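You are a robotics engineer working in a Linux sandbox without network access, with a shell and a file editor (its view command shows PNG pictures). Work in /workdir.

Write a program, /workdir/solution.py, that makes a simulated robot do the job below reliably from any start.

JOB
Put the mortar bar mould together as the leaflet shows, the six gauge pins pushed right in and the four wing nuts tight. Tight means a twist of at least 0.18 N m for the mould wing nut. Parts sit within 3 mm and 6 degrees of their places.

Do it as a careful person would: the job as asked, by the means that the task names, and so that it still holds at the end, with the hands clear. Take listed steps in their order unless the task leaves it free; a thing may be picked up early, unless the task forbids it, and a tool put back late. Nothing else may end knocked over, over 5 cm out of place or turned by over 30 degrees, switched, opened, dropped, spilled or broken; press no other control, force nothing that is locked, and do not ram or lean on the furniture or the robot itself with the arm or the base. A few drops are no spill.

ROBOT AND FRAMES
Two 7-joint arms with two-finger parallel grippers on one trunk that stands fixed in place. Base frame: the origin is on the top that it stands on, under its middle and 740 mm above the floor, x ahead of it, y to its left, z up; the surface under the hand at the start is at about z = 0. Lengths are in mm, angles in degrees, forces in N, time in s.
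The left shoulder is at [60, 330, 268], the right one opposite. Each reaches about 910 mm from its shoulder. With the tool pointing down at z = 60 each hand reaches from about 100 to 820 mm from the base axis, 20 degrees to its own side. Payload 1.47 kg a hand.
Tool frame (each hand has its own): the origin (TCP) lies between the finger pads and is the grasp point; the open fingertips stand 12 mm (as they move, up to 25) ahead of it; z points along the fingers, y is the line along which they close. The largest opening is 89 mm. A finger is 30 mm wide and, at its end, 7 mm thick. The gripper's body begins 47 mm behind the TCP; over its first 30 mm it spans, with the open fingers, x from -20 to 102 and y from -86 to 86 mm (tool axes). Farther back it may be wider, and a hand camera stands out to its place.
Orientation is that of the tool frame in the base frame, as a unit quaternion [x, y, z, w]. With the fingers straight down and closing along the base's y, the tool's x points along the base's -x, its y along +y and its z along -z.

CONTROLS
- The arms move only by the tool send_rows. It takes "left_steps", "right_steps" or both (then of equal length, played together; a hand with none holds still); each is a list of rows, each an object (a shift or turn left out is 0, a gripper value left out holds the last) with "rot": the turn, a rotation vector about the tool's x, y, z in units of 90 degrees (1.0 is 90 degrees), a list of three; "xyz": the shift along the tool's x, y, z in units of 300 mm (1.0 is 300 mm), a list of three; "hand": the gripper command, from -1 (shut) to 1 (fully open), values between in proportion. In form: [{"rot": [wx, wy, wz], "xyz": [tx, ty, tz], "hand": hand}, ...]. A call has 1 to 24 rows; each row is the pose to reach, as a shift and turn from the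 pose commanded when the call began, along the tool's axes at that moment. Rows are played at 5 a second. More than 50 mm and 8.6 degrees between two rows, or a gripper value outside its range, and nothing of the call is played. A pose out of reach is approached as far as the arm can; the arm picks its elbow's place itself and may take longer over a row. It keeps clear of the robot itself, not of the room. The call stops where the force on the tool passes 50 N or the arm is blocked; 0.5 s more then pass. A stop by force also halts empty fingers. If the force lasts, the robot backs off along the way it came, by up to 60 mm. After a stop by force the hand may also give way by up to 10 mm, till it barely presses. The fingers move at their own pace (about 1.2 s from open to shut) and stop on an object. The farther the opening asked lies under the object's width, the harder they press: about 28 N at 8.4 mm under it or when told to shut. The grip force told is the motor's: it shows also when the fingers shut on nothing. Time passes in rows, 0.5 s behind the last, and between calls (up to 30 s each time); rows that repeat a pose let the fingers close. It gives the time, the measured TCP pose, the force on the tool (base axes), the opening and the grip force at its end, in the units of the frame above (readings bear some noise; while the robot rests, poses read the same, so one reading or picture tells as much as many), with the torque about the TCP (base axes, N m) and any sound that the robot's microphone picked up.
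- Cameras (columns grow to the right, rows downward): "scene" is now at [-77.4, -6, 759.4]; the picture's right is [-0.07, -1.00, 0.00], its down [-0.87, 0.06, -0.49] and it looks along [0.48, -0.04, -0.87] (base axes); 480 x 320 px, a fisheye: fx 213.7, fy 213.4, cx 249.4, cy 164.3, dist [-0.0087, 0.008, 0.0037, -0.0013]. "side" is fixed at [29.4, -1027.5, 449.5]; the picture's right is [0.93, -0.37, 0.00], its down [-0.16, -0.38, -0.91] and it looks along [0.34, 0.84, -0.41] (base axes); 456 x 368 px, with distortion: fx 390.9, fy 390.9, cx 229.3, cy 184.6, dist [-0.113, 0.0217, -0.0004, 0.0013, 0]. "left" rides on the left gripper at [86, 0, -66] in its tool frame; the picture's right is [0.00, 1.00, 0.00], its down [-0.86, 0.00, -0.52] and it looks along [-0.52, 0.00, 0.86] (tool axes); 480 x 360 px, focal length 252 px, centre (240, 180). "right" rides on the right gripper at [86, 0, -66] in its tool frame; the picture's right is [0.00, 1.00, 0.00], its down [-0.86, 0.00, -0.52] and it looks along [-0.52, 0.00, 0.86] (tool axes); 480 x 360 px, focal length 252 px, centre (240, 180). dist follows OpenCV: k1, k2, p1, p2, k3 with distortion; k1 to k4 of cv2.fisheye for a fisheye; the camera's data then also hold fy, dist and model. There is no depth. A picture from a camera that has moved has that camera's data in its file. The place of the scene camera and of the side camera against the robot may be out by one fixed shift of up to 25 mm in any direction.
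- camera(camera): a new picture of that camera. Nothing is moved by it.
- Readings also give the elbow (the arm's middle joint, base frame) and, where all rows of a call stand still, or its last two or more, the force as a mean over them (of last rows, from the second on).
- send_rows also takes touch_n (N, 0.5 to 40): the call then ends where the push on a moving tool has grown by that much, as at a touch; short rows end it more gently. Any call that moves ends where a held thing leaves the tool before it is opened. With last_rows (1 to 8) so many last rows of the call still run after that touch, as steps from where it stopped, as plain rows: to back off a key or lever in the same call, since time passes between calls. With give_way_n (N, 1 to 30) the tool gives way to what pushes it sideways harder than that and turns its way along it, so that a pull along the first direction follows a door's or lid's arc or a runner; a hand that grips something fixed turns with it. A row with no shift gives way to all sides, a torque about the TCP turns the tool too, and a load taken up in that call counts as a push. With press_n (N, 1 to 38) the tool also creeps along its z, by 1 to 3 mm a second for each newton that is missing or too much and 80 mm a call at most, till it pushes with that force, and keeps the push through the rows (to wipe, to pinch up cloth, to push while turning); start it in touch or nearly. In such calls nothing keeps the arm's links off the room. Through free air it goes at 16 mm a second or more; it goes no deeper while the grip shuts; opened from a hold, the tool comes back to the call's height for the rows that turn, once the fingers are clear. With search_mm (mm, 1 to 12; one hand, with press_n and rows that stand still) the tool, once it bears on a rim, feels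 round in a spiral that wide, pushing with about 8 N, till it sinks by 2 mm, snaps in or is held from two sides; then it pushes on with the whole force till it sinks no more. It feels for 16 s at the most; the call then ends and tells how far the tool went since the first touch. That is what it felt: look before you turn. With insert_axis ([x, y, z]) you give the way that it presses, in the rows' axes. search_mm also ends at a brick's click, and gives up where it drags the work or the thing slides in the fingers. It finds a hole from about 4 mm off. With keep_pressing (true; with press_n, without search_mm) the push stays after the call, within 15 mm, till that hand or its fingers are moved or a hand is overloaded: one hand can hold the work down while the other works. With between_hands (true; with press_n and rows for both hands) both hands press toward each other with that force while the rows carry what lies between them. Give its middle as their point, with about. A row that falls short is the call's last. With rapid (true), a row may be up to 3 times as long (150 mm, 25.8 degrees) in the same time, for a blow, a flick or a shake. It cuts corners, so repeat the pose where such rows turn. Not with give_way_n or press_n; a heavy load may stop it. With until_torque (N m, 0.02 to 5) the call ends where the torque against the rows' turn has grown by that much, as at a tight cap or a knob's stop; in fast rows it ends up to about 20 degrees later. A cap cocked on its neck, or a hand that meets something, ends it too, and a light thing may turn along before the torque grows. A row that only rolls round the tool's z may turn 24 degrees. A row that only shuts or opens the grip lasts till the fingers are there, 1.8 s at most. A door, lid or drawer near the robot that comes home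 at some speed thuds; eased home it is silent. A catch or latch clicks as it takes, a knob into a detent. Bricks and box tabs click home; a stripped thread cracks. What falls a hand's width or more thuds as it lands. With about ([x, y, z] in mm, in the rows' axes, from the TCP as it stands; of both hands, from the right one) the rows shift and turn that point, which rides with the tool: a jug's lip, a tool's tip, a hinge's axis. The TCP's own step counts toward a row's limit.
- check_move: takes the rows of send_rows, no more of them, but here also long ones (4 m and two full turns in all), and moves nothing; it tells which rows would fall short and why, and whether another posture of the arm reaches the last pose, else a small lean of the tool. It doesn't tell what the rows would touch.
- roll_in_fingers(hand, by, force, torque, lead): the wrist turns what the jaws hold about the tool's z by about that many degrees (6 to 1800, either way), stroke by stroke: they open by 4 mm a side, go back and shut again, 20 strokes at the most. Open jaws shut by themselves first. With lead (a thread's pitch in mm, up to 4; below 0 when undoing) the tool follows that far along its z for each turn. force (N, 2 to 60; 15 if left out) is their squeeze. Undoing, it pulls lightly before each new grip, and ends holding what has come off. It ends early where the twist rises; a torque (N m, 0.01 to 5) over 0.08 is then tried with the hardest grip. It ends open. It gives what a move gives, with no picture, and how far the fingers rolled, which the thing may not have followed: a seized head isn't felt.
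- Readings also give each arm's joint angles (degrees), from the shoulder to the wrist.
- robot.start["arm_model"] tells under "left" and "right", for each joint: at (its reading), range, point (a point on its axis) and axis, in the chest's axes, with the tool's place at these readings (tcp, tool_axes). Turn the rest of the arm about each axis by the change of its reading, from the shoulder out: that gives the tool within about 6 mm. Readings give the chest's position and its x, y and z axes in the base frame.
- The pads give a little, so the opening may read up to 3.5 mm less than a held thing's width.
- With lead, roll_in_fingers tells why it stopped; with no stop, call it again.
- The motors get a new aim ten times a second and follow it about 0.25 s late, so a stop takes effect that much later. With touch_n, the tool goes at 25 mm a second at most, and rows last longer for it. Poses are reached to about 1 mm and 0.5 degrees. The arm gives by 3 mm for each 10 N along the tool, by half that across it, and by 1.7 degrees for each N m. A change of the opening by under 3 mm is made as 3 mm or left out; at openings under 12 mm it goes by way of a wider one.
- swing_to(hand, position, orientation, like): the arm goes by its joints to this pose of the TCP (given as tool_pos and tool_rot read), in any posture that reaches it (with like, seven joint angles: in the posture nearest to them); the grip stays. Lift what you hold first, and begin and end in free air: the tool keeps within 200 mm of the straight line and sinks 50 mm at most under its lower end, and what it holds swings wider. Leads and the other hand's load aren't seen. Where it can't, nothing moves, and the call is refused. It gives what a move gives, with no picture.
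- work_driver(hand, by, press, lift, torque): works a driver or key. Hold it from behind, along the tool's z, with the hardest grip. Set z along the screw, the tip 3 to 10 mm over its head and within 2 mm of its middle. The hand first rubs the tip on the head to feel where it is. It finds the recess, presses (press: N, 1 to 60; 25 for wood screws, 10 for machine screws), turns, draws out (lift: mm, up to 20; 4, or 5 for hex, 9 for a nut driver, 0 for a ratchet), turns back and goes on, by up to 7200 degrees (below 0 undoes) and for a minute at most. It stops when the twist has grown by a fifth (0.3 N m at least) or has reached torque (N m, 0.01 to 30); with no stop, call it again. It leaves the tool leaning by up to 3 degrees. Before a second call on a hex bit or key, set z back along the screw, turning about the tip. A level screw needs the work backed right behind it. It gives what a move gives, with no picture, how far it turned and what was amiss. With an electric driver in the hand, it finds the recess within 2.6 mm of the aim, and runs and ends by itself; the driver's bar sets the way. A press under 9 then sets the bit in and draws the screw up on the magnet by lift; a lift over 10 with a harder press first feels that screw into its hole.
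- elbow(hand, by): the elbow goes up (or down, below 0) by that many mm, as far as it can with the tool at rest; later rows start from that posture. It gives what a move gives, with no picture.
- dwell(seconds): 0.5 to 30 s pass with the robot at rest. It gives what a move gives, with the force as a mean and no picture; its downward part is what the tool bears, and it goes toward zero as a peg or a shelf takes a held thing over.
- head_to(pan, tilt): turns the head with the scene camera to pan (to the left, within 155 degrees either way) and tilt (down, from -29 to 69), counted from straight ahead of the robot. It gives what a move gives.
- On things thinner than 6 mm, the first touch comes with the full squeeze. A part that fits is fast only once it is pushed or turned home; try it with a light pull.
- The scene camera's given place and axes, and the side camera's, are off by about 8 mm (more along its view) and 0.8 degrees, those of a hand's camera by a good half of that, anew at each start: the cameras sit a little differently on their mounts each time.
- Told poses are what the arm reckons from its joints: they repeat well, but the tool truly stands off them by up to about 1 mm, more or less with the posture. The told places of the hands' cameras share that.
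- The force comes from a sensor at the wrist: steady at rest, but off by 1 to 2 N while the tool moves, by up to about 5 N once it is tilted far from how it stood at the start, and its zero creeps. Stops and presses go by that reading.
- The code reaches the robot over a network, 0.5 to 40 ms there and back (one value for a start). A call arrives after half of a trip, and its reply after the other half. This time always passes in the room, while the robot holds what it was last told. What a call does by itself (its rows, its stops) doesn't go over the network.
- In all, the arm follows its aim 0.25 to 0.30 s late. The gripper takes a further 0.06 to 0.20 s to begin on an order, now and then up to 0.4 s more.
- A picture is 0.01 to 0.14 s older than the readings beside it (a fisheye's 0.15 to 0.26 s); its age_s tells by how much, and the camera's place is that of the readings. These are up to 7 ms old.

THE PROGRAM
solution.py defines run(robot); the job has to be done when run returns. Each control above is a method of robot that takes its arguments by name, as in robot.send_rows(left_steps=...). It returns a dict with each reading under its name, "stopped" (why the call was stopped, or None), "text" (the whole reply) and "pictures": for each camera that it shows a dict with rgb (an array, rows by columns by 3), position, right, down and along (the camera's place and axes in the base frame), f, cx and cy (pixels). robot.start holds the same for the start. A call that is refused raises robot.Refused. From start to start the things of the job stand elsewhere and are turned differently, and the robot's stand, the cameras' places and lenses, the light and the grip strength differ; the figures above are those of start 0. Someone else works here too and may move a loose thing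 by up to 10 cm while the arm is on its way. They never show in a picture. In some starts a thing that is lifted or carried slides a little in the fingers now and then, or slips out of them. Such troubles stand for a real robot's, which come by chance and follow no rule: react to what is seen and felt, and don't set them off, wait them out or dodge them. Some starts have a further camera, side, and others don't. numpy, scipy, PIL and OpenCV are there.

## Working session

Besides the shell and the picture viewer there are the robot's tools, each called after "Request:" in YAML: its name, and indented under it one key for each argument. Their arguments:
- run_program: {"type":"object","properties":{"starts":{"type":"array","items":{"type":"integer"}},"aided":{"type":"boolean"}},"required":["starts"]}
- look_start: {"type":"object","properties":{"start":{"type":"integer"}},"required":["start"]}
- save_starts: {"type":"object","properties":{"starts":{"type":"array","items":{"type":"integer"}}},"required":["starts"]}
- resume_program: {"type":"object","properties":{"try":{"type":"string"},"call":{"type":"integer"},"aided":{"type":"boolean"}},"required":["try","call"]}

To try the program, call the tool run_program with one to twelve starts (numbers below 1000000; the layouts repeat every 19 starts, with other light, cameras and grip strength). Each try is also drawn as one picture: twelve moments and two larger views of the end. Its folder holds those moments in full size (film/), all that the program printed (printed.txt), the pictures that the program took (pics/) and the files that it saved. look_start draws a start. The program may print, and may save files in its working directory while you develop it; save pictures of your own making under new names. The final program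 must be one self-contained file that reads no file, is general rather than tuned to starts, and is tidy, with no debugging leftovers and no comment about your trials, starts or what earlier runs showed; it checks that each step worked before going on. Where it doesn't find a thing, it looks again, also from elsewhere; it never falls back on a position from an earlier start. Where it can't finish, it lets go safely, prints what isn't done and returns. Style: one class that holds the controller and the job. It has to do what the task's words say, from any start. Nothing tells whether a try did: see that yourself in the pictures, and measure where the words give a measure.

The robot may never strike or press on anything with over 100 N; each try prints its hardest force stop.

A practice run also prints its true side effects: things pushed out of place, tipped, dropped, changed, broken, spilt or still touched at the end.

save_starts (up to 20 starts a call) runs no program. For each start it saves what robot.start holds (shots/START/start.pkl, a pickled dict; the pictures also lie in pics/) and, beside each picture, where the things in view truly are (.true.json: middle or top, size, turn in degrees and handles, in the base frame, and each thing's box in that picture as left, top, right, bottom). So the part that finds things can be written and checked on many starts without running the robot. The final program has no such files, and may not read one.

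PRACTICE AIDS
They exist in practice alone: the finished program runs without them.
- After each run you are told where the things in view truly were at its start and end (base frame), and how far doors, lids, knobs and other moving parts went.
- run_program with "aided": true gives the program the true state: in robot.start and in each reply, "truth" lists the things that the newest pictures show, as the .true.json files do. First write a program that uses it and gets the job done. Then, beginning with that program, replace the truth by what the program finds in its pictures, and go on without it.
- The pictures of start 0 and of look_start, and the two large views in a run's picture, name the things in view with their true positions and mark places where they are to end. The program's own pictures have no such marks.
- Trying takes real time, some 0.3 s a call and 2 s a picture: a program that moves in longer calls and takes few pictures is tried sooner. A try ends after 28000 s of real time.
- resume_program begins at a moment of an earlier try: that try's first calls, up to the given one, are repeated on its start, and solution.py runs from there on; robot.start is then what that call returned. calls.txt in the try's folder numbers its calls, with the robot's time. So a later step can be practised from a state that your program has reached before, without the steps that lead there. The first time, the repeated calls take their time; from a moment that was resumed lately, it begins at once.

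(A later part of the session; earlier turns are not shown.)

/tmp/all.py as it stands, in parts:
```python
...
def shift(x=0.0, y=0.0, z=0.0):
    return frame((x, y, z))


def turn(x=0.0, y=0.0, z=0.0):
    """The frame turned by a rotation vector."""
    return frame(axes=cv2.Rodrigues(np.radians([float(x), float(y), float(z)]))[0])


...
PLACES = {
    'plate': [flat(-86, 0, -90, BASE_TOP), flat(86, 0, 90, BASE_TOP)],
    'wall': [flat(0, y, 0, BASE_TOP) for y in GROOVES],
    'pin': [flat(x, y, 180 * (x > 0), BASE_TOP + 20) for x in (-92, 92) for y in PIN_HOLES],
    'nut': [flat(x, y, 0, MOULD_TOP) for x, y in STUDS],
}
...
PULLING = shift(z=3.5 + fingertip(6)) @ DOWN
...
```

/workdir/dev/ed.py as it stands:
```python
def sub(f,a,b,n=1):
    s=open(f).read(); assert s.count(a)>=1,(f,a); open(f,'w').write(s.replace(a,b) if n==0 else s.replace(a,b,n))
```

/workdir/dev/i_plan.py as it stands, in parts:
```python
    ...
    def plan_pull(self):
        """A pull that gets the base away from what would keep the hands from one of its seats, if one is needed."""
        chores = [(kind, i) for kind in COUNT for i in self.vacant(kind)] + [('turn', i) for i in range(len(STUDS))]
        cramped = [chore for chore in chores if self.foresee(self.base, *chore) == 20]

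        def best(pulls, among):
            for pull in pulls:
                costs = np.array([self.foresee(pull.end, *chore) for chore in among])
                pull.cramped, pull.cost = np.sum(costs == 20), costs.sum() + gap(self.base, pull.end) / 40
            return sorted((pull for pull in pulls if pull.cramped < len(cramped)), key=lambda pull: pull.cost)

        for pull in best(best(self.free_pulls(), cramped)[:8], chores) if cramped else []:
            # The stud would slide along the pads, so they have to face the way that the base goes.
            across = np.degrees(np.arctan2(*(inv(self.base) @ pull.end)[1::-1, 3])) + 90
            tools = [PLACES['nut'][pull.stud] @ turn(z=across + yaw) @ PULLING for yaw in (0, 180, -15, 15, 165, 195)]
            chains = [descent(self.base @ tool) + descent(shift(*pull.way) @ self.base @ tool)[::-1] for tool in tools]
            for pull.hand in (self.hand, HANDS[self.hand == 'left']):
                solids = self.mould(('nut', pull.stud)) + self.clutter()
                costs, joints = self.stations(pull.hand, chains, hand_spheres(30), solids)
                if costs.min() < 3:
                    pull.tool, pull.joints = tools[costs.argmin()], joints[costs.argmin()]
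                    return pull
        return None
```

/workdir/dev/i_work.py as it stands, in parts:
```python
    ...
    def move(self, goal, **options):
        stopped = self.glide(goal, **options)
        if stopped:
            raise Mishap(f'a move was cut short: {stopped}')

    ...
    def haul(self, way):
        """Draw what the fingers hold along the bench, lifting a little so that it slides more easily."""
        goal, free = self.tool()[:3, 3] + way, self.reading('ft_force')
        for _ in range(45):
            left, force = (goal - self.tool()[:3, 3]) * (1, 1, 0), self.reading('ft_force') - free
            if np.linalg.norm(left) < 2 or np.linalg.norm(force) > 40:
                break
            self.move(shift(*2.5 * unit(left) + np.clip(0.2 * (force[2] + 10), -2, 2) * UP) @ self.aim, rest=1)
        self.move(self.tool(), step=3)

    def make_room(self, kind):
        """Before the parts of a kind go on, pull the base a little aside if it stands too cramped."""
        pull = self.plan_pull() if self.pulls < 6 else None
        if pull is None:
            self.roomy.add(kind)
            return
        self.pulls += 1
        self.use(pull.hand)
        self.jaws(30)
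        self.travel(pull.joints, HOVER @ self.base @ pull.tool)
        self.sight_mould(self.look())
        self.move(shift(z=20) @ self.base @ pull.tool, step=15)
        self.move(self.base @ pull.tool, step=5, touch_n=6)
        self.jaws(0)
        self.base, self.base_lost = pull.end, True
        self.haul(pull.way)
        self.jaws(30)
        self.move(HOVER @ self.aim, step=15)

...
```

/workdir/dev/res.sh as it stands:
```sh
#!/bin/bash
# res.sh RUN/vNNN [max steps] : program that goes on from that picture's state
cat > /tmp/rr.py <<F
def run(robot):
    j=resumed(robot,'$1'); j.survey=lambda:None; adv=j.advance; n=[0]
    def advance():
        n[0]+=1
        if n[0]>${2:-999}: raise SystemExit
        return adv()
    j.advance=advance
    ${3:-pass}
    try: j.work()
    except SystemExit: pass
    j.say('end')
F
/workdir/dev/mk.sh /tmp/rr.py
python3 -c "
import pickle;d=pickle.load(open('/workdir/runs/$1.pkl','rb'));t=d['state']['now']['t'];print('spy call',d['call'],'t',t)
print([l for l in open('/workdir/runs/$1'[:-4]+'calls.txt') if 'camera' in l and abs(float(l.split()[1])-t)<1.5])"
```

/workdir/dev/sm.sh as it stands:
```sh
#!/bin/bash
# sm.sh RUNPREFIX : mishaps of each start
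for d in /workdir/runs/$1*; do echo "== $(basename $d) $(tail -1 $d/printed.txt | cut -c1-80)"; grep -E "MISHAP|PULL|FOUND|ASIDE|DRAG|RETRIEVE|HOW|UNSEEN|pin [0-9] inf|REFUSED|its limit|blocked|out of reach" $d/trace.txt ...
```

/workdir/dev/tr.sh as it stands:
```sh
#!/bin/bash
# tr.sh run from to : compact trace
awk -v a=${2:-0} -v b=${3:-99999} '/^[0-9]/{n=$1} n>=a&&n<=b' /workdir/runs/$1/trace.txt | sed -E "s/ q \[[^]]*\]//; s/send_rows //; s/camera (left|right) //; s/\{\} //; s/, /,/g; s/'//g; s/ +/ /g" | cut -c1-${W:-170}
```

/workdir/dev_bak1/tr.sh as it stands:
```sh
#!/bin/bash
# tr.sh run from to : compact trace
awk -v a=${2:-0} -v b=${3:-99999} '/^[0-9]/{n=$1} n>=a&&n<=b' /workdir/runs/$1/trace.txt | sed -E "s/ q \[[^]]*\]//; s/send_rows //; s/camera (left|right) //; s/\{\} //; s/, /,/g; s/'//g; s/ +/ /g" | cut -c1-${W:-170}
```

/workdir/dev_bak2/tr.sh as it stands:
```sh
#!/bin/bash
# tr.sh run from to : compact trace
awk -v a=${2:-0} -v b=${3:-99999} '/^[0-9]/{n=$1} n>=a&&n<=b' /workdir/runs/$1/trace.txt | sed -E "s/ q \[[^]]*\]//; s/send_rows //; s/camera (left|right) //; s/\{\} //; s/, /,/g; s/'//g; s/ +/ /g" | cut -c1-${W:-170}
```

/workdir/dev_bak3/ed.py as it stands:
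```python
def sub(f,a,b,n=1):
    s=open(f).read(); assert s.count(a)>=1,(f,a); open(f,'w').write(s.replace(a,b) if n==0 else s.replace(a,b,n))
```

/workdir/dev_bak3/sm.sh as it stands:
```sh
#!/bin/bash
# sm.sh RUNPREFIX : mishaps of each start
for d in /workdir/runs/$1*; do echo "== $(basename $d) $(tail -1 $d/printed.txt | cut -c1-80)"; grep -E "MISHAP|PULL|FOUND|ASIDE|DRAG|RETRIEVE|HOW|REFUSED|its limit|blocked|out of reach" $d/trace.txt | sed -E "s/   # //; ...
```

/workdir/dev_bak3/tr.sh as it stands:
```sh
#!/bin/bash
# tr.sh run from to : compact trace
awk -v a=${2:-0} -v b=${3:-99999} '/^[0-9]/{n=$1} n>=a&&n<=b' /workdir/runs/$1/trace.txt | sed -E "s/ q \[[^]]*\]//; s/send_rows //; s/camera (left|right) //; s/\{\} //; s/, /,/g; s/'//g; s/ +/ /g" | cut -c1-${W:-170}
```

```bash
cd /workdir/dev; python3 - <<'E'
from ed import sub
sub('i_work.py','''along the bench, lifting a little so that it slides more easily."""''','''along the bench, without bearing down on it."""''')
sub('i_work.py','np.clip(0.2 * (force[2] + 10), -2, 2)','np.clip(0.2 * (force[2] + 3), -2, 2)')
sub('i_plan.py','''            tools = [PLACES['nut'][pull.stud] @ turn(z=across + yaw) @ PULLING for yaw in (0, 180, -15, 15, 165, 195)]
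''','''            stud = shift(z=0 if self.fitted['plate'] else -10) @ PLACES['nut'][pull.stud]
            tools = [stud @ turn(z=across + yaw) @ PULLING for yaw in (0, 180, -15, 15, 165, 195)]
''')
sub('i_work.py','''        self.move(shift(z=20) @ self.base @ pull.tool, step=15)''','''        self.move(shift(z=30) @ self.base @ pull.tool, step=15)''')
E
./res.sh 041_start10/v013
```

```text
spy call 50 t 74.7
['50 74.7 s camera\n']
```

Request:
resume_program:
  try: "041_start10"
  call: 50
  aided: true

```text
start 10: the program ran to its end; ended at 1837 s after 975 calls; force stops 0; side effects: none; picture: runs/044_start10/film.png
truly, at the start (base frame, mm): mould base middle [286.0, 255.0, 33.0], turned 7.0 degrees; end plate middle [202.0, 490.0, 20.0], turned -22.0 degrees; gauge pin middle [444.0, 374.0, 7.0], turned -139.0 degrees; gauge pin middle [362.0, 478.0, 7.0], turned 144.0 degrees; gauge pin middle [597.0, 435.0, 7.0], turned -157.0 degrees; mould wall middle [474.0, 621.0, 20.0], turned 49.0 degrees; mould wall middle [333.0, 622.0, 20.0], turned -92.0 degrees; end plate middle [377.0, 84.0, 20.0], turned -97.0 degrees; gauge pin middle [311.0, -35.0, 7.0], turned 90.0 degrees; gauge pin middle [387.0, -67.0, 7.0], turned 87.0 degrees; gauge pin middle [390.0, 8.0, 7.0], turned -28.0 degrees; mould wall middle [187.0, -137.0, 20.0], turned 82.0 degrees; mould wall middle [464.0, -213.0, 20.0], turned -58.0 degrees; mould wing nut middle [443.0, 247.0, 6.0], turned 144.0 degrees; mould wing nut middle [480.0, 323.0, 11.0], turned -36.0 degrees; mould wing nut middle [507.0, 123.0, 11.0], turned -97.0 degrees
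truly, at the end (base frame, mm): mould base middle [312.0, 239.0, 33.0], turned -2.0 degrees; end plate middle [397.0, 235.0, 32.0], turned 178.0 degrees; gauge pin middle [401.0, 285.0, 32.0], turned 180.0 degrees; gauge pin middle [224.0, 242.0, 32.0], turned -2.0 degrees; gauge pin middle [225.0, 292.0, 32.0], turned -2.0 degrees; mould wall middle [314.0, 314.0, 32.0], turned -2.0 degrees; mould wall middle [309.0, 164.0, 32.0], turned 178.0 degrees; end plate middle [226.0, 242.0, 32.0], turned -2.0 degrees; gauge pin middle [398.0, 186.0, 32.0], turned 179.0 degrees; gauge pin middle [399.0, 235.0, 32.0], turned 178.0 degrees; gauge pin middle [221.0, 192.0, 32.0], turned -3.0 degrees; mould wall middle [312.0, 264.0, 32.0], turned 178.0 degrees; mould wall middle [310.0, 214.0, 32.0], turned -2.0 degrees; mould wing nut middle [229.0, 333.0, 63.0], turned -49.0 degrees; mould wing nut middle [222.0, 151.0, 63.0], turned -54.0 degrees; mould wing nut middle [394.0, 145.0, 63.0], turned -114.0 degrees
The mould is assembled and its nuts are tight.
```

```bash
cd /workdir/dev; ./sm.sh 044; W=110 ./tr.sh 044_start10 5 32; grep "# pin\|# wings" ../runs/044_start10/trace.txt | cut -c1-40 | tr '\n' ' '
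```

```text
== 044_start10 The mould is assembled and its nuts are tight.
1 PULL left 2 [ 23. -31. 0.] [ 27. -27.] -2 0 [0 t=74.7]
1 FOUND [309.2 229.4] 3.2 err[ -0.8 0.4 -33. ] yaw0.2 tilt0 [33 t=142.8]
1 PULL right 1 [ 9. 18. 0.] [ 2. 10.] -5 0 [266 t=558.2]
1 FOUND [311.4 238.4] -2.0 err[ -0.6 -0.6 -33.1] yaw-0.0 tilt0 [294 t=603.4]
1 ASIDE pin False 1 [408 t=805.1]
1 ASIDE pin False 1 [455 t=884.6]
1 RETRIEVE lying nut [442. 248. 6.] 0.0 0 [574 t=1089.7]
1 HOW lying nut [442. 248. 6.] left 0 0 [ 0. 24.] [54.96 -2.05 0. ] [578 t=1093.8]
1 MISHAP "a move was cut short: stopped in row 7 (right hand): the force on the tool changed by as much as was asked; the commanded pose now lies on the
1 MISHAP "a move was cut short: stopped in row 3 (left hand): the force on the tool changed by as much as was asked; the commanded pose now lies on the 
1 MISHAP "a move was cut short: stopped in row 7 (left hand): the force on the tool changed by as much as was asked; the commanded pose now lies on the 
1 ASIDE lying nut False 1 [644 t=1201.2]
5 left 7 {touch_n: 6} t 114.0 [381.7,174.3,69.0] F [-0.6,-0.1,0.3] T [0.01,-0.09,0.0] w 30.4 0.1 
6 left 1 t 115.5 [381.6,174.6,69.0] F [-1.2,0.8,0.5] T [0.01,-0.11,0.01] w 5.9 27.7 
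7 left 2 t 116.4 [381.7,174.5,69.0] F [-2.5,3.5,0.2] T [0.06,-0.08,0.01] w 5.9 27.5 
8 left 2 t 117.4 [381.8,174.2,69.0] F [-5.6,8.1,3.4] T [0.18,0.03,-0.01] w 5.9 27.9 
9 left 2 t 118.3 [381.8,174.1,69.0] F [-6.9,11.4,3.4] T [0.25,0.01,-0.01] w 5.9 27.4 
10 left 2 t 119.3 [381.9,174.0,68.9] F [-8.8,15.8,1.3] T [0.28,-0.01,0.0] w 5.9 27.8 
11 left 2 t 120.2 [382.0,174.0,68.9] F [-11.6,19.7,3.7] T [0.23,0.1,-0.01] w 5.9 27.6 
12 left 2 t 121.2 [382.8,170.1,68.6] F [-11.0,15.4,-2.1] T [0.21,0.04,0.02] w 5.9 27.3 
13 left 2 t 122.1 [382.9,170.0,68.6] F [-15.2,17.3,0.7] T [0.19,-0.01,0.04] w 5.9 27.9 
14 left 2 t 123.0 [384.9,166.9,68.3] F [-12.5,14.6,-2.5] T [0.15,0.02,0.04] w 5.9 27.3 
15 left 2 t 124.0 [386.6,164.1,67.9] F [-12.2,13.5,-3.5] T [0.05,0.08,0.01] w 5.9 27.7 
16 left 2 t 124.9 [388.2,162.5,67.9] F [-13.2,12.8,-4.4] T [0.09,0.07,0.01] w 5.9 27.4 
17 left 2 t 125.9 [388.3,162.5,67.8] F [-17.5,16.7,-0.1] T [0.14,0.0,0.0] w 5.9 28.2 
18 left 2 t 126.8 [391.2,159.9,67.3] F [-12.8,15.0,-3.6] T [0.11,0.06,-0.02] w 5.9 27.9 
19 left 2 t 127.7 [392.4,157.4,67.3] F [-12.4,14.1,-4.1] T [0.14,0.0,0.01] w 5.9 27.6 
20 left 2 t 128.7 [394.9,154.9,67.7] F [-12.4,13.3,-2.8] T [0.15,0.02,-0.02] w 5.9 27.9 
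21 left 2 t 129.6 [396.1,153.4,67.5] F [-13.3,14.5,-2.0] T [0.15,0.04,-0.03] w 5.9 27.3 
22 left 2 t 130.6 [396.1,153.4,67.4] F [-17.7,16.3,0.6] T [0.12,-0.03,-0.01] w 5.9 27.3 
23 left 2 t 131.5 [399.6,149.7,67.4] F [-12.0,13.0,0.2] T [0.06,0.06,-0.06] w 5.9 28.1 
24 left 2 t 132.4 [401.0,148.0,67.6] F [-12.3,13.6,0.4] T [0.08,0.04,-0.07] w 5.9 27.3 
25 left 2 t 133.4 [403.2,145.5,68.2] F [-12.0,11.5,-1.9] T [0.16,-0.09,-0.01] w 5.9 27.7 
26 left 2 t 134.3 [404.2,144.0,68.4] F [-11.7,13.2,-2.1] T [0.07,0.08,-0.06] w 5.9 27.2 
27 left 5 t 135.9 [404.1,144.2,68.4] F [-0.9,0.5,-0.3] T [-0.01,-0.15,0.01] w 5.9 27.9 
28 left 1 t 137.0 [404.2,144.1,68.3] F [-0.8,0.1,-0.1] T [-0.01,-0.14,-0.01] w 30.1 0.0 
29 left 7 t 139.0 [403.8,143.8,168.6] F [-0.6,-0.5,-0.1] T [0.07,-0.09,-0.01] w 30.1 0.1 
 # STEP make_room (plate,) None 139.0
30 left 1 t 140.6 [404.1,144.2,168.8] F [-0.4,-0.4,-0.1] T [0.05,-0.07,-0.01] w 87.7 0.2 
31 swing_to left 0 t 142.1 [305.4,218.4,252.5] F [0.0,0.1,-0.2] T [0.0,-0.02,0.0] w 87.7 0.0 
32 left 1 t 142.8 [305.6,218.3,252.5] F [-0.2,-0.4,-0.1] T [0.06,-0.03,0.0] w 87.7 0.1 
   # pin 0 -0.1 err[ 0.8  0.4 -0.6] yaw-    # pin 1 -0.5 err[ 0.6  0.3 -0.6] yaw-    # pin 2 -0.3 err[ 1.5  0.3 -0.6] yaw-    # pin 3 -0.1 err[-0.4  0.2 -0.1] yaw-    # pin 4 1.0 err[ 0.4  0.2 -0.1] yaw-0    # pin 5 1.0 err[ 0.2  0.1 -0.1] yaw-0    # wings 73.7 [750 t=1403.8 real=2048]    # wings 74.2 [815 t=1533.6 real=2309]    # wings 74.0 [882 t=1668.5 real=2542]    # wings 74.0 [946 t=1796.1 real=2752]    # pin 0 0.4 err[ 1.6  0.4 -0.7] yaw0.    # pin 1 -0.5 err[ 0.5  0.4 -0.7] yaw-    # pin 2 -0.3 err[ 1.4  0.3 -0.7] yaw-    # pin 3 1.1 err[-0.2 -0.6 -0.1] yaw-1    # pin 4 1.6 err[-0.4  0.4 -0.1] yaw-1    # pin 5 1.4 err[ 0.4  0.3 -0.1] yaw-2    # pin 4 1.8 err[-0.7 -0.2 -0.1]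 yaw-1    # pin 4 0.6 err[-1.3  0.3 -0.4] yaw-1    # pin 3 0.2 err[-0.9 -0.8 -0.4] yaw-1    # pin 4 0.2 err[-0.   0.1 -0.4] yaw-0    # pin 5 -0.1 err[-0.2  0.1 -0.4] yaw- 
```

```bash
cd /workdir/dev; W=125 ./tr.sh 044_start10 574 660 | grep -v "# mould" | cut -c1-125 | sed -E 's/T \[[^]]*\]//' | awk 'NR<=95'
```

```text
574 left 5 t 1089.7 [221.8,150.9,186.4] F [-0.6,0.9,0.3]  w 30.4 0.0 
 # STEP fit_next (nut,) True 1089.7
 # RETRIEVE lying nut [442. 248. 6.] 0.0 0 [574 t=1089.7 real=1523]
575 left 1 t 1091.8 [221.8,150.7,186.2] F [-0.8,0.9,0.6]  w 88.0 0.1 
576 swing_to left 0 t 1093.1 [442.0,248.7,152.4] F [-1.0,0.6,0.3]  w 88.0 0.2 
577 left 1 t 1093.8 [441.8,248.0,152.7] F [-0.6,0.1,0.5]  w 88.0 0.0 
578 v117 [retrieve,look_down,look_at]
 # HOW lying nut [442. 248. 6.] left 0 0 [ 0. 24.] [54.96 -2.05 0. ] [578 t=1093.8 real=1530]
579 left 1 t 1098.1 [441.8,248.1,152.6] F [-0.5,0.3,0.6]  w 0.0 22.7 
580 swing_to left 0 t 1100.0 [439.5,244.0,135.5] F [-0.6,0.6,0.9]  w 0.0 22.6 (DEV,[-5,0,5,0,1,0,-1])
581 left 4 t 1101.3 [439.6,244.5,80.2] F [-0.1,0.3,0.8]  w 0.0 22.5 
582 left 9 {touch_n: 6} t 1103.7 [439.5,244.4,39.5] F [-0.3,0.1,0.9]  w 0.0 22.6 
583 left 19 {press_n: 5} t 1108.0 [494.7,242.0,24.6] F [-2.6,-0.1,4.5]  w 0.0 23.0 
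584 left 7 t 1110.0 [494.4,241.7,123.3] F [-0.5,0.3,0.6]  w 0.0 22.6 
 # STEP fit_next (nut,) False 1110.0
585 left 1 t 1113.6 [494.6,241.9,123.1] F [-0.6,0.0,0.5]  w 87.7 0.1 
586 swing_to left 0 t 1115.4 [472.4,245.2,249.6] F [-0.2,0.0,0.5]  w 87.7 0.0 
587 v118 [advance,fit_next,search]
 # PICK right lying nut [445. 247. 6.] 8 34 False 25.4
588 swing_to left 0 t 1119.0 [376.4,283.0,652.2] F [-0.4,0.4,0.4]  w 87.7 0.1 (DEV,[-13,-2,20,1,-5,0,3])
589 right 1 t 1120.2 [376.8,-283.8,651.1] F [0.0,1.0,1.2]  w 54.4 0.0 
590 swing_to right 0 t 1122.4 [503.0,13.8,495.6] F [0.1,1.0,1.7]  w 54.4 0.0 
591 swing_to right 0 t 1124.3 [529.6,177.6,122.2] F [-0.1,1.0,0.9]  w 54.4 0.0 
592 swing_to right 0 t 1125.2 [448.4,244.2,125.0] F [0.7,0.7,1.1]  w 54.4 0.0 
593 v119 [pick_up,grasp,locate]
594 right 1 t 1126.8 [448.7,244.2,125.4] F [0.2,1.1,1.1]  w 34.4 0.0 
595 right 4 t 1128.1 [448.9,244.5,66.1] F [0.3,1.1,1.1]  w 34.4 0.1 
596 v120 [pick_up,pick_up,grasp]
597 right 1 t 1129.5 [449.0,244.2,57.9] F [0.1,1.2,0.9]  w 34.4 0.0 
598 right 7 {touch_n: 6} t 1131.8 [448.9,244.0,26.8] F [0.4,1.1,1.8]  w 34.4 0.0 stopped in row 7 (right 
 # MISHAP Mishap("a move was cut short: stopped in row 7 (right hand): the force on the tool changed by as much as was asked;
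599 right 1 t 1133.1 [449.4,243.8,27.0] F [1.7,0.8,1.8]  w 46.4 0.1 
600 right 18 {touch_n: 20} t 1137.3 [449.1,243.8,112.9] F [0.3,1.0,1.0]  w 46.4 0.0 
 # PICK left lying nut [444. 247. 6.] 0 50 True 7.3
601 swing_to right 0 t 1139.8 [584.1,141.6,398.7] F [0.2,0.9,1.3]  w 46.4 0.0 
602 swing_to right 0 t 1141.4 [503.4,-160.3,658.0] F [0.3,0.6,0.9]  w 46.4 0.0 
603 swing_to right 0 t 1142.7 [376.8,-281.0,649.7] F [0.4,1.2,1.2]  w 46.4 0.1 (DEV,[0,-7,17,3,-13,-1,8])
604 left 1 t 1143.8 [376.6,283.3,651.8] F [-0.2,-0.1,0.7]  w 69.7 0.0 
605 swing_to left 0 t 1145.6 [528.7,242.6,417.4] F [-0.1,0.5,0.7]  w 69.7 0.2 (DEV,[5,0,-5,0,0,0,0])
606 swing_to left 0 t 1147.3 [448.5,249.9,122.9] F [-0.6,0.5,0.5]  w 69.7 0.1 
607 v121 [pick_up,grasp,locate]
608 left 1 t 1148.8 [448.9,250.0,123.2] F [-0.9,0.3,0.6]  w 49.7 0.0 
609 left 4 t 1150.2 [447.8,250.0,63.0] F [-0.4,0.5,0.9]  w 49.7 0.1 
610 v122 [pick_up,pick_up,grasp]
611 left 1 t 1151.5 [447.6,248.3,55.6] F [-0.7,0.4,0.5]  w 49.7 0.1 
612 left 1 t 1152.8 [447.6,248.4,55.5] F [-0.2,0.3,0.7]  w 16.4 0.0 
613 left 2 t 1153.8 [443.2,241.9,43.9] F [-0.6,0.6,0.7]  w 16.4 0.1 
614 left 8 {touch_n: 6} t 1156.1 [443.8,241.8,33.4] F [-0.5,0.5,1.7]  w 16.4 0.0 stopped in row 8 (left h
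615 left 4 t 1157.4 [442.5,242.4,40.2] F [-0.5,0.2,0.7]  w 16.4 0.1 
616 left 1 t 1158.9 [441.7,242.0,40.0] F [-0.5,0.4,0.7]  w 49.7 0.0 
617 left 2 t 1159.9 [447.0,249.3,38.3] F [-0.6,0.6,0.5]  w 49.7 0.0 
618 left 3 {touch_n: 6} t 1161.0 [447.6,249.1,35.5] F [-0.2,0.4,1.5]  w 49.7 0.5 stopped in row 3 (left h
 # MISHAP Mishap("a move was cut short: stopped in row 3 (left hand): the force on the tool changed by as much as was asked; 
619 left 1 t 1162.1 [448.7,247.3,36.6] F [1.5,-3.4,1.4]  w 60.8 0.1 
620 left 15 {touch_n: 20} t 1165.7 [446.7,248.9,110.0] F [-0.5,0.3,0.7]  w 61.6 0.0 
 # PICK left lying nut [445. 247. 6.] 8 34 False 35.7
621 left 1 t 1167.2 [446.8,248.9,109.8] F [-0.4,0.2,0.6]  w 53.6 0.1 
622 swing_to left 0 t 1169.8 [448.7,244.7,126.0] F [-0.6,0.1,0.7]  w 53.6 0.0 
623 v123 [pick_up,grasp,locate]
624 left 1 t 1171.4 [448.7,244.8,125.9] F [-0.5,0.3,0.5]  w 33.7 0.1 
625 left 5 t 1172.9 [446.0,244.7,65.5] F [-0.6,0.4,1.0]  w 33.7 0.0 
626 v124 [pick_up,pick_up,grasp]
627 left 1 t 1174.1 [446.0,246.0,57.6] F [-0.4,0.4,0.8]  w 33.7 0.0 
628 left 7 {touch_n: 6} t 1176.4 [447.2,245.8,26.8] F [-0.2,0.7,1.5]  w 33.7 0.0 stopped in row 7 (left han
 # MISHAP Mishap("a move was cut short: stopped in row 7 (left hand): the force on the tool changed by as much as was asked; 
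629 left 1 t 1177.6 [450.0,246.4,28.7] F [4.8,1.3,1.7]  w 44.8 0.0 
630 left 18 {touch_n: 20} t 1181.7 [446.3,246.5,113.4] F [-0.5,0.3,0.7]  w 45.5 0.1 
 # PICK right lying nut [442. 249. 6.] 8 34 False 40.7
631 swing_to left 0 t 1184.1 [545.2,248.8,401.1] F [-0.4,0.2,0.6]  w 45.5 0.0 (DEV,[-7,0,7,0,1,0,0])
632 swing_to left 0 t 1185.9 [376.9,282.7,651.6] F [-0.1,0.4,0.1]  w 45.5 0.1 (DEV,[-47,-2,53,1,-4,0,2])
633 right 1 t 1187.0 [376.0,-282.2,649.7] F [0.2,0.8,1.0]  w 54.4 0.0 
634 swing_to right 0 t 1189.5 [521.0,85.0,348.8] F [0.1,0.6,1.1]  w 54.4 0.1 
635 swing_to right 0 t 1190.9 [444.8,245.7,125.5] F [0.3,0.9,1.0]  w 54.4 0.1 
636 v125 [pick_up,grasp,locate]
637 right 1 t 1193.4 [446.3,246.1,126.1] F [0.3,0.7,1.2]  w 34.4 0.1 
638 right 5 t 1195.0 [447.2,247.2,65.4] F [0.3,0.7,1.2]  w 34.4 0.1 
639 v126 [pick_up,pick_up,grasp]
640 right 1 t 1196.1 [446.2,246.3,57.5] F [0.3,0.7,1.0]  w 34.4 0.0 
641 right 7 {touch_n: 6} t 1198.1 [447.7,246.1,26.7] F [1.2,-0.3,3.6]  w 34.0 0.0 
642 right 1 t 1199.2 [445.2,246.9,27.1] F [0.3,0.4,4.6]  w 20.9 18.7 
643 right 7 t 1201.2 [446.5,246.1,125.5] F [0.4,1.0,0.8]  w 20.9 18.6 
644 v127 [fit_next,pick_up,pick_up]
 # load nut 0.70 130 [ 0.1 -0. -0. -0.2 -0.3 1.4] err[-0. 0.2 0.2] yaw-0.7 tilt90
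 # ASIDE lying nut False 1 [644 t=1201.2 real=1672]
645 swing_to right 0 t 1213.2 [317.0,-40.4,127.8] F [0.2,0.7,1.1]  w 20.9 18.0 (DEV,[-5,0,4,0,0,0,0])
646 v128 [deliver,set_aside,set_aside]
 # load nut 0.76 130 [ 0.1 -0.1 -0. 0.1 -0.1 0.5] err[ 1.4 0.7 -0.6] yaw-0.7 tilt90
647 right 6 t 1215.1 [316.8,-40.5,38.9] F [0.4,0.7,1.1]  w 20.9 18.0 
648 right 13 {touch_n: 4} t 1218.2 [316.2,-39.4,27.1] F [0.5,0.7,1.3]  w 20.9 18.4 
649 right 1 t 1219.4 [316.8,-40.0,26.8] F [0.2,0.7,1.1]  w 34.0 0.2 
650 right 3 t 1220.5 [316.1,-40.3,127.7] F [-0.1,1.1,0.9]  w 34.0 0.0 
 # STEP fit_next (nut,) False 1220.5
 # PICK left lying nut [320. -40. 6.] 0 50 True 13.1
651 swing_to right 0 t 1223.6 [475.5,-110.9,413.7] F [0.2,0.6,1.0]  w 34.0 0.1 (DEV,[-34,0,34,0,0,0,0])
652 swing_to right 0 t 1225.7 [375.6,-282.7,652.1] F [-0.7,0.5,0.8]  w 34.0 0.2 (DEV,[-65,-3,71,2,-4,-1,
```

```bash
cd /workdir/dev; cat a_geom.py b_shape.py c_fit.py e_parts.py; cat mk.sh
```

```text
"""Assemble the mortar bar mould: end plates, walls, gauge pins and wing nuts, in the leaflet's order."""
import copy
import itertools
from types import SimpleNamespace as Bag

import cv2
import numpy as np
from scipy import ndimage
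from scipy.spatial.transform import Rotation

# ---------------------------------------------------------------- frames (4 x 4, mm and degrees)

UP = np.array([0.0, 0.0, 1.0])


def unit(v):
    v = np.asarray(v, float)
    return v / np.maximum(np.linalg.norm(v, axis=-1, keepdims=True), 1e-9)


def wrap(angle, period=360.0):
    return (angle + period / 2) % period - period / 2


def frame(origin=(0, 0, 0), axes=None):
    t = np.eye(4)
    t[:3, 3] = origin
    if axes is not None:
        t[:3, :3] = axes
    return t


def shift(x=0.0, y=0.0, z=0.0):
    return frame((x, y, z))


def turn(x=0.0, y=0.0, z=0.0):
    """The frame turned by a rotation vector."""
    return frame(axes=cv2.Rodrigues(np.radians([float(x), float(y), float(z)]))[0])


def nudge(v):
    """A small shift and turn, given as six numbers."""
    return shift(*v[:3]) @ turn(*v[3:])


def flat(x, y, yaw, z=0.0):
    return shift(x, y, z) @ turn(z=yaw)


def inv(t):
    return frame(-t[:3, :3].T @ t[:3, 3], t[:3, :3].T)


def carry(t, points):
    return np.asarray(points, float) @ t[:3, :3].T + t[:3, 3]


def rotvec(t):
    return Rotation.from_matrix(t[:3, :3]).as_rotvec(degrees=True)


def heading(t):
    return float(np.degrees(np.arctan2(t[1, 0], t[0, 0])))


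def gap(a, b):
    return float(np.linalg.norm(a[:3, 3] - b[:3, 3]))


def swing_angle(a, b):
    return float(np.linalg.norm(rotvec(inv(a) @ b)))


def blend(a, b, share):
    t = a @ turn(*(share * rotvec(inv(a) @ b)))
    t[:3, 3] = a[:3, 3] + share * (b[:3, 3] - a[:3, 3])
    return t


DOWN = turn(x=180)

# ---------------------------------------------------------------- shapes: edges to look for, solids that hide them

def shape(lines=(), solids=(), rods=(), step=3.0, least=1):
    """lines: straight edges; solids: convex bodies as planes; rods: (end, end, radius) with an outline."""
    points, tangents, owner = [np.zeros((0, 3))], [np.zeros((0, 3))], [np.zeros(0, int)]
    for i, (a, b) in enumerate(lines):
        a, b = np.array(a, float), np.array(b, float)
        length = np.linalg.norm(b - a)
        n = int(round(max(1, length / step, min(least, length))))
        points.append(a + np.outer((np.arange(n) + 0.5) / n, b - a))
        tangents.append(np.tile(unit(b - a), (n, 1)))
        owner.append(np.full(n, i))
    return Bag(points=np.vstack(points), tangents=np.vstack(tangents), owner=np.concatenate(owner),
               solids=list(solids), rods=list(rods), step=step)


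def loop(corners):
    return list(zip(corners, np.roll(corners, -1, axis=0)))


def ngon(radius, n, phase=0.0):
    a = np.radians(phase) + 2 * np.pi * np.arange(n) / n
    return radius * np.column_stack([np.cos(a), np.sin(a)])


def rect(x0, x1, y0, y1):
    return np.array([(x0, y0), (x1, y0), (x1, y1), (x0, y1)], float)


def lift(outline, z, t=np.eye(4)):
    return carry(t, np.column_stack([outline, np.full(len(outline), z)]))


def prism_lines(outline, z0, z1, t=np.eye(4)):
    low, high = lift(outline, z0, t), lift(outline, z1, t)
    return loop(low) + loop(high) + list(zip(low, high))


def prism_solid(outline, z0, z1, t=np.eye(4)):
    """The planes (inside: n.p + d < 0) of a convex, anticlockwise outline drawn out along z."""
    side = np.roll(outline, -1, axis=0) - outline
    normals = unit(np.column_stack([side[:, 1], -side[:, 0], np.zeros(len(side))]))
    planes = np.column_stack([normals, -np.sum(normals[:, :2] * outline, axis=1)])
    return np.vstack([planes, (0, 0, 1, -z1), (0, 0, -1, z0)]) @ inv(t)


def placed_solids(body, t):
    back = inv(t)
    return [planes @ back for planes in body.solids]


def hidden(points, eye, solids, margin=-0.25):
    """Which points have one of the solids (grown by margin) between them and the eye."""
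    result = np.zeros(len(points), bool)
    for planes in solids:
        start = points @ planes[:, :3].T + planes[:, 3] - margin
        rate = (eye - points) @ planes[:, :3].T
        cut = -start / np.where(np.abs(rate) < 1e-9, 1e-9, rate)
        enter = np.where(rate < 0, cut, 0.0).max(axis=1)
        leave = np.where(rate >= 0, cut, 1.0).min(axis=1)
        result |= np.maximum(enter, 0.0) < np.minimum(leave, 1.0)
    return result


def outline_samples(body, eye):
    """The body's edge points and directions, with the outlines of its rods as seen from eye."""
    points, tangents, owner = [body.points], [body.tangents], [body.owner]
    for i, (a, b, radius) in enumerate(body.rods):
        a, b = np.array(a, float), np.array(b, float)
        n = max(2, int(round(np.linalg.norm(b - a) / body.step)))
        axis = a + np.outer((np.arange(n) + 0.5) / n, b - a)
        side = unit(np.cross(b - a, eye - a)) * radius
        for k, sign in enumerate((1, -1)):
            points.append(axis + sign * side)
            tangents.append(np.tile(unit(b - a), (n, 1)))
            owner.append(np.full(n, 10000 + 2 * i + k))
    return np.vstack(points), np.vstack(tangents), np.concatenate(owner)

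# ---------------------------------------------------------------- pictures and fitting shapes to them

def project(view, points, camera=None):
    local = carry(inv(view.camera if camera is None else camera), points)
    depth = np.maximum(local[..., 2:], 1e-3)
    if view.dist is None:
        return local[..., :2] / depth * view.f + view.centre
    radius = np.maximum(np.linalg.norm(local[..., :2], axis=-1, keepdims=True), 1e-9)
    angle = np.arctan2(radius, local[..., 2:])
    bent = angle * (1 + sum(k * angle ** (2 * i + 2) for i, k in enumerate(view.dist)))
    return local[..., :2] / radius * bent * view.f + view.centre


def on_plane(view, pixels, z):
    """Where the rays of a hand camera's pixels meet a level plane."""
    pixels = np.asarray(pixels, float)
    rays = np.concatenate([(pixels - view.centre) / view.f, np.ones(pixels.shape[:-1] + (1,))], axis=-1)
    rays = rays @ view.camera[:3, :3].T
    return view.camera[:3, 3] + rays * (z - view.camera[2, 3]) / np.minimum(rays[..., 2:], -1e-3)


def sample(image, pixels, border=cv2.BORDER_REPLICATE):
    """Bilinear values of an image at an array of pixel places."""
    places = np.clip(pixels, -999, 9999).astype(np.float32).reshape(-1, 2)
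    count = len(places)
    places = np.vstack([places, np.zeros((-count % 256 or 256 * (count == 0), 2), np.float32)])
    values = cv2.remap(image, places.reshape(-1, 256, 2), None, cv2.INTER_LINEAR, borderMode=border)
    return values.reshape((-1,) + image.shape[2:])[:count].reshape(pixels.shape[:-1] + image.shape[2:])


def seen_edges(view, body, local, blockers=(), own=False):
    """The edge samples of a body at local (in the camera's frame) that nothing hides."""
    eye = inv(local)[:3, 3]
    points, tangents, owner = outline_samples(body, eye)
    keep = ~hidden(points, eye, body.solids) & (carry(local, points)[:, 2] > 15)
    keep &= ~hidden(carry(local, points), np.zeros(3), blockers, margin=0.6)
    pixels = project(view, carry(local, points), np.eye(4))
    along = project(view, carry(local, points + tangents), np.eye(4)) - pixels
    keep &= np.all((pixels > 2) & (pixels < np.array(view.image.shape[1::-1]) - 3), axis=1)
    keep &= np.linalg.norm(along, axis=1) > 0.25 * view.f[0] / np.maximum(carry(local, points)[:, 2], 1)
    if not own:
        keep &= sample(view.free, pixels) > 0.99
    along = unit(along[keep])
    return Bag(points=points[keep], pixels=pixels[keep], along=along, tangents=tangents[keep],
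               across=along[:, ::-1] * (1, -1))


def find_edges(view, edges, reach):
    """For each edge sample: how far across it the picture's edge lies (px), and that edge's contrast."""
    offsets = np.arange(-reach - 1, reach + 1.01, 0.5)
    places = edges.pixels[:, None] + offsets[None, :, None] * edges.across[:, None]
    profile = sum(sample(view.image, places + k * edges.along[:, None]) for k in (-1, 0, 1)) / 3
    slope = np.linalg.norm(profile[:, 2:] - profile[:, :-2], axis=2) / np.sqrt(3)
    offsets = offsets[1:-1]
    left, middle, right = slope[:, :-2], slope[:, 1:-1], slope[:, 2:]
    merit = np.where((middle >= left) & (middle > right), np.sqrt(middle), 0.0)
    merit *= np.exp(-0.5 * (offsets[1:-1] / (0.7 * reach)) ** 2)
    best = merit.argmax(axis=1)
    rows = np.arange(len(best))
    a, b, c = left[rows, best], middle[rows, best], right[rows, best]
    found = offsets[1:-1][best] + 0.25 * np.clip((a - c) / np.minimum(a - 2 * b + c, -1e-6), -1, 1)
    return found, np.where(merit[rows, best] > 0, b, 0.0)


def fit(layout, spread, reaches=(6, 4, 3, 2, 1.5)):
    """Find the numbers x (near 0, within about spread) that lay shapes onto the edges in pictures.

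    layout(x) lists (view, shape, its frame as seen from the camera, solids in the way, is it the hand itself).
    """
    spread = np.asarray(spread, float)
    x = np.zeros(len(spread))
    for reach in reaches:
        items = layout(x)
        moved = [layout(x + 0.02 * step) for step in np.eye(len(x))]
        jacobian, miss, weight = [], [], []
        for i, (view, body, local, blockers, own) in enumerate(items):
            edges = seen_edges(view, body, local, blockers, own)
            found, contrast = find_edges(view, edges, reach)
            columns = [project(view, carry(m[i][2], edges.points), np.eye(4)) - edges.pixels for m in moved]
            jacobian.append(np.sum(np.array(columns) * edges.across, axis=2).T / 0.02)
            miss.append(found)
            weight.append(np.clip((contrast - 1.5) / 6, 0, 1))
        jacobian, miss, weight = np.vstack(jacobian), np.concatenate(miss), np.concatenate(weight)
        step = np.zeros(len(x))
        for scale in (1.0, 0.6, 0.4, 0.3):
            w = weight / (1 + ((miss - jacobian @ step) / (scale * reach)) ** 2) ** 2
            normal = jacobian.T @ (jacobian * w[:, None]) + np.diag(1 / spread ** 2)
            step = np.linalg.solve(normal, jacobian.T @ (w * miss) - x / spread ** 2)
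        x = x + step
    support = float(np.sum(weight * (np.abs(miss - jacobian @ step) < 0.9)))
    return Bag(x=x, count=len(miss), evidence=support - 0.4 * len(miss), score=support / max(len(miss), 10))

# ---------------------------------------------------------------- the parts
# base: origin under its middle, end plates run along y.  bars: origin under the middle, x along them,
# a plate's grooves face +y.  pin: origin on its axis at the head's shoulder, x to the tip.
# nut: origin under the hub, z along the thread, x along the wings.

BASE_TOP, BAR_HEIGHT, STUD_TOP = 12.0, 40.0, 65.0
MOULD_TOP = BASE_TOP + BAR_HEIGHT
STUDS = [(x, y) for x in (-86.0, 86.0) for y in (-91.0, 91.0)]
GROOVES = (-75.0, -25.0, 25.0, 75.0)
PIN_HOLES = (-50.0, 0.0, 50.0)
HALF = {'plate': (100.0, 6.0), 'wall': (82.5, 5.0)}
COUNT = {'plate': 2, 'wall': 4, 'pin': 6, 'nut': 4}
PIN_LYING = shift(z=7)
NUT_LYING = shift(y=10.5, z=6) @ turn(x=90)
NUT_UPTURNED = shift(z=21) @ turn(x=180)
NUT_ROLLS = [turn(z=roll) for roll in (0, -7, 7, -14, 14)]
NUT_NOD = shift(0, -6, 11) @ turn(x=23) @ shift(0, 6, -11)
PLACES = {
    'plate': [flat(-86, 0, -90, BASE_TOP), flat(86, 0, 90, BASE_TOP)],
    'wall': [flat(0, y, 0, BASE_TOP) for y in GROOVES],
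    'pin': [flat(x, y, 180 * (x > 0), BASE_TOP + 20) for x in (-92, 92) for y in PIN_HOLES],
    'nut': [flat(x, y, 0, MOULD_TOP) for x, y in STUDS],
}


def block(x0, x1, y0, y1, z0, z1):
    return prism_solid(rect(x0, x1, y0, y1), z0, z1)


def base_shape():
    slab = rect(-101.7, 101.7, -107.7, 107.7)
    rods = [((x, y, BASE_TOP + 3), (x, y, STUD_TOP - 2), 2.9) for x, y in STUDS]
    body = shape(prism_lines(slab, 0.4, BASE_TOP - 0.4), [prism_solid(slab, 0.4, BASE_TOP - 0.4)], rods, step=4.0)
    body.solids += [prism_solid(ngon(2.9, 6) + stud, BASE_TOP, STUD_TOP) for stud in STUDS]
    return body


def plate_shape(step=2.5, least=1):
    cuts = [x + side * 5.4 for x in GROOVES for side in (-1, 1)]
    outline = [(-99.9, -5.95), (99.9, -5.95), (99.9, 5.95)]
    for x in GROOVES[::-1]:
        outline += [(x + 5.4, 5.95), (x + 5.4, 3), (x - 5.4, 3), (x - 5.4, 5.95)]
    lines = prism_lines(np.array(outline + [(-99.9, 5.95)]), 0.1, 39.9)
    ends = [-99.9] + cuts + [99.9]
    solids = [block(-99.9, 99.9, -5.95, 3, 0.1, 39.9)]
    solids += [block(a, b, -5.95, 5.95, 0.1, 39.9) for a, b in zip(ends[::2], ends[1::2])]
    for x in (-91, 91):
        lines += loop(lift(ngon(3.5, 14) + (x, 0), 39.9))
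    for x, y in itertools.product(PIN_HOLES, (-5.95, 5.95)):
        lines += loop(lift(ngon(3.1, 14), 0, shift(x, y, 20) @ turn(x=90)))
    return shape(lines, solids, step=step, least=least)


def wall_shape(step=2.0, least=1):
    outline = rect(-82.4, 82.4, -4.9, 4.9)
    return shape(prism_lines(outline, 0.1, 39.9), [prism_solid(outline, 0.1, 39.9)], step=step, least=least)


def pin_shape():
    along = turn(y=90)
    head, shaft = ngon(8.0, 6, 30), ngon(3.0, 8)
    body = shape(prism_lines(0.98 * head, -15.8, -0.4, along) + loop(lift(ngon(1.8, 8), 23.8, along)),
                 [prism_solid(0.98 * head, -15.8, -0.4, along), prism_solid(ngon(2.9, 8), 0, 22, along)],
                 [((1, 0, 0), (21, 0, 0), 2.95)], step=1.2)
    body.brass = [np.vstack([lift(head, z, along) for z in (-16, 0)])]
    body.steel = [np.vstack([lift(shaft, z, along) for z in (0, 23)])]
    return body


def nut_shape():
    wing = np.array([(5.3, 2), (8, 2), (17.4, 11), (18, 17), (16.4, 20.2), (13, 21), (10.4, 19), (5.3, 11)])
    hub = ngon(6.0, 18)
    sides = [turn(x=90), turn(z=180) @ turn(x=90)]
    lines = loop(lift(hub, 0)) + loop(lift(hub, 11)) + loop(lift(ngon(3.0, 12), 11))
    for side, z in itertools.product(sides, (-1.5, 1.5)):
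        lines += loop(lift(wing, z, side))[:-1]
    body = shape(lines, [prism_solid(hub, 0, 11)] + [prism_solid(wing, -1.5, 1.5, side) for side in sides],
                 [((0, 0, 0.5), (0, 0, 10.5), 6.0)], step=1.2)
    body.brass = [np.vstack([lift(hub, z) for z in (0, 11)])]
    body.brass += [np.vstack([lift(wing, z, side) for z in (-1.5, 1.5)]) for side in sides]
    body.steel = []
    return body


SHAPES = {'base': base_shape(), 'plate': plate_shape(), 'wall': wall_shape(), 'pin': pin_shape(), 'nut': nut_shape()}
WALL_TOP = shape([((-78, y, 39.9), (78, y, 39.9)) for y in (-4.9, 4.9)], SHAPES['wall'].solids, step=5.0)
CLOSE_SHAPES = dict(SHAPES, plate=plate_shape(4.0, 8), wall=wall_shape(4.0, 14))
BOXES = {'plate': (-100, 100, -6, 6, 0, 40), 'wall': (-82.5, 82.5, -5, 5, 0, 40),
         'pin': (-16, 24, -8, 8, -7, 7), 'nut': (-18, 18, -6, 6, 0, 21)}


def middle(kind, pose):
    return carry(pose, np.reshape(BOXES[kind], (3, 2)).mean(axis=1))


def wall_place(plates, i):
    """Where a wall stands on the base, going by the grooves of the end plates."""
    a, b = (carry(plate, (sign * GROOVES[i], 3, 0)) for plate, sign in zip(plates, (-1, 1)))
    return flat(*(a + b)[:2] / 2, np.degrees(np.arctan2(b[1] - a[1], b[0] - a[0])), BASE_TOP)


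def is_lying(kind, pose):
    return kind == 'nut' and abs(pose[2, 2]) < 0.5


def box_solid(box, pose):
    return block(*box) @ inv(pose)


def joined(bodies):
    """One shape made of (shape, frame) pairs."""
    return Bag(points=np.vstack([carry(t, b.points) for b, t in bodies]), step=4.0,
               tangents=np.vstack([b.tangents @ t[:3, :3].T for b, t in bodies]),
               owner=np.concatenate([b.owner for b, _ in bodies]),
               solids=[planes for b, t in bodies for planes in placed_solids(b, t)],
               rods=[(carry(t, p), carry(t, q), r) for b, t in bodies for p, q, r in b.rods])


# The workplace, in the frame of the leaflet's foot: the leaflet leans in front of the bench's back wall.
LEAFLET_FACE = turn(y=-60)
LEAFLET_SIDE = np.array([(-3.0, 0), (200, 0), (200, 268), (150, 268)])
LEAFLET_SHEET = shape(loop(lift(rect(0, 300, -210, 210), 0, LEAFLET_FACE)), step=4.0)
BENCH = rect(-600, 190, -630, 630)
BENCH_TOP = np.array([[0.0, 0, 1, 0]])
WALLS = [np.array([[-1.0, 0, 0, 222], [0, 0, 1, -475]]), np.array([[-1.0, 0, 0, 250]]), np.array([[0.0, 1, 0, 780]])]


# ---------------------------------------------------------------- the gripper, and the robot's fixed parts

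CAMERA_MOUNT = shift(86.1, 0, -65.5) @ turn(y=-31.12) @ turn(z=90)
SHOULDERS = {'left': np.array([60.0, 330.0]), 'right': np.array([60.0, -330.0])}
PEDESTALS = [planes for xy in SHOULDERS.values()
             for planes in (prism_solid(ngon(82, 12) + xy, 0, 215), prism_solid(ngon(94, 12) + xy, 0, 90))]
POLE = [prism_solid(ngon(54, 8), 0, 82), block(-95, 82, -26, 26, 78, 116),
        prism_solid(ngon(27, 8), 0, 760, shift(-5, 0, 100) @ turn(y=-15)), block(-200, -45, -70, 70, 690, 850)]
BEHIND = np.array([[1.0, 0, 0, 45]])
STAND = [np.vstack([lift(ngon(radius, 12) + xy, z) for z in (0, top)])
         for xy in SHOULDERS.values() for radius, top in ((72, 14), (56, 215))]
STAND += [np.vstack([lift(rect(-42, 60, y - 28, y + 28), z) for z in (0, 52)]) for y in (330, -330)]
STAND += [np.vstack([lift(ngon(56, 12), z) for z in (0, 82)]),
          np.vstack([lift(rect(-95, 84, -28, 28), z) for z in (76, 118)]),
          np.vstack([lift(ngon(30, 12), z, shift(-5, 0, 100) @ turn(y=-15)) for z in (0, 560)])]


def fingertip(width):
    """How far the fingertips stand ahead of the TCP at an opening."""
    return 24.8 - 55 + np.sqrt(55 ** 2 - ((width - 18) / 2) ** 2)


def finger_shape(width):
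    """The stretches of the fingers' outline that the hand camera sees clearly."""
    tip, lines = fingertip(width), []
    for s in (1, -1):
        inner, outer = s * width / 2, s * (width / 2 + 6.9)
        lines += [((-11, inner, tip - 0.6), (11, inner, tip - 0.6)),
                  ((-15.1, inner, tip - 36), (-15.1, inner, tip - 6)),
                  ((15.1, outer, tip - 19), (15.1, outer, tip - 4)),
                  ((15.1, inner + s * 3.2, tip - 1.5), (15.1, inner + s * 6.2, tip - 1.5))]
    return shape(lines, step=1.0)


def finger_boxes(width):
    """Boxes (x0, x1, y0, y1, z0, z1) round the pads, their ribs and their hinges."""
    tip, y = fingertip(width), width / 2
    boxes = [(-15.2, 15.2, y, y + 7, tip - 41, tip), (-11, 11, y + 5, y + 14, tip - 48, tip - 19),
             (-17, 19, y + 1, y + 22, tip - 70, tip - 41), (-17, 19, y + 8, y + 45, tip - 90, tip - 56)]
    return boxes + [(x0, x1, -y1, -y0, z0, z1) for x0, x1, y0, y1, z0, z1 in boxes]


def box_corners(box):
    return np.array(list(itertools.product(box[0:2], box[2:4], box[4:6])), float)


def hand_spheres(width):
    """Rows of (x, y, z, radius) in the tool's frame that fill the gripper and the wrist."""
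    tip, y = fingertip(width), width / 2
    half = [(x, y + 3.5, tip - z, 3.5) for x in (-12.2, -4, 4, 12.2) for z in (3, 12, 22, 33)]
    half += [(x, y + v, tip - 1.2, 1.2) for x in (-14, 14) for v in (1.2, 5.8)]
    half += [(0, y + 7, tip - 26, 7), (-6, y + 10, tip - 50, 12), (6, y + 10, tip - 50, 12),
             (0, y + 26, tip - 68, 17), (0, 30, -70, 23), (0, 16, -110, 37)]
    spheres = half + [(x, -v, z, r) for x, v, z, r in half]
    spheres += [(0, 0, -68, 23), (86, 0, -68, 19), (60, 0, -90, 12), (-40, 0, -84, 20), (-40, 0, -106, 20)]
    return np.array(spheres + [(0, 0, z, 42) for z in (-155, -200, -245)], float)


def load_spheres(kind, grip):
    """The same for a part that is held at grip (its frame in the tool's frame)."""
    if kind in HALF:
        length, radius = HALF[kind]
        rows = [(x, 0, z, radius) for x in np.linspace(radius - length, length - radius, 9) for z in (radius, 34)]
    elif kind == 'pin':
        rows = [(-8, 0, 0, 7), (8, 0, 0, 3), (21, 0, 0, 3)]
    else:
        rows = [(0, 0, 6, 6), (-14, 0, 16, 4), (14, 0, 16, 4)]
    rows = np.array(rows, float)
    return np.column_stack([carry(grip, rows[:, :3]), rows[:, 3]])



def overlap(a, b):
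    """Whether two sightings are of the same spot, so that only one of them can be right."""
    for one, other in ((a, b), (b, a)):
        inside = carry(inv(one.pose), middle(other.kind, other.pose))
        box = np.reshape(BOXES[one.kind], (3, 2))
        if np.all((inside > box[:, 0] - 14) & (inside < box[:, 1] + 14)):
            return True
    return False
#!/bin/bash
cd /workdir/dev; cat a_geom.py b_shape.py c_fit.py d_arm.py e_parts.py f_find.py g_*.py h_main.py i_*.py z_dev.py $1 > ../solution.py 2>/dev/null
python3 -c "import ast;ast.parse(open('/workdir/solution.py').read())"
```

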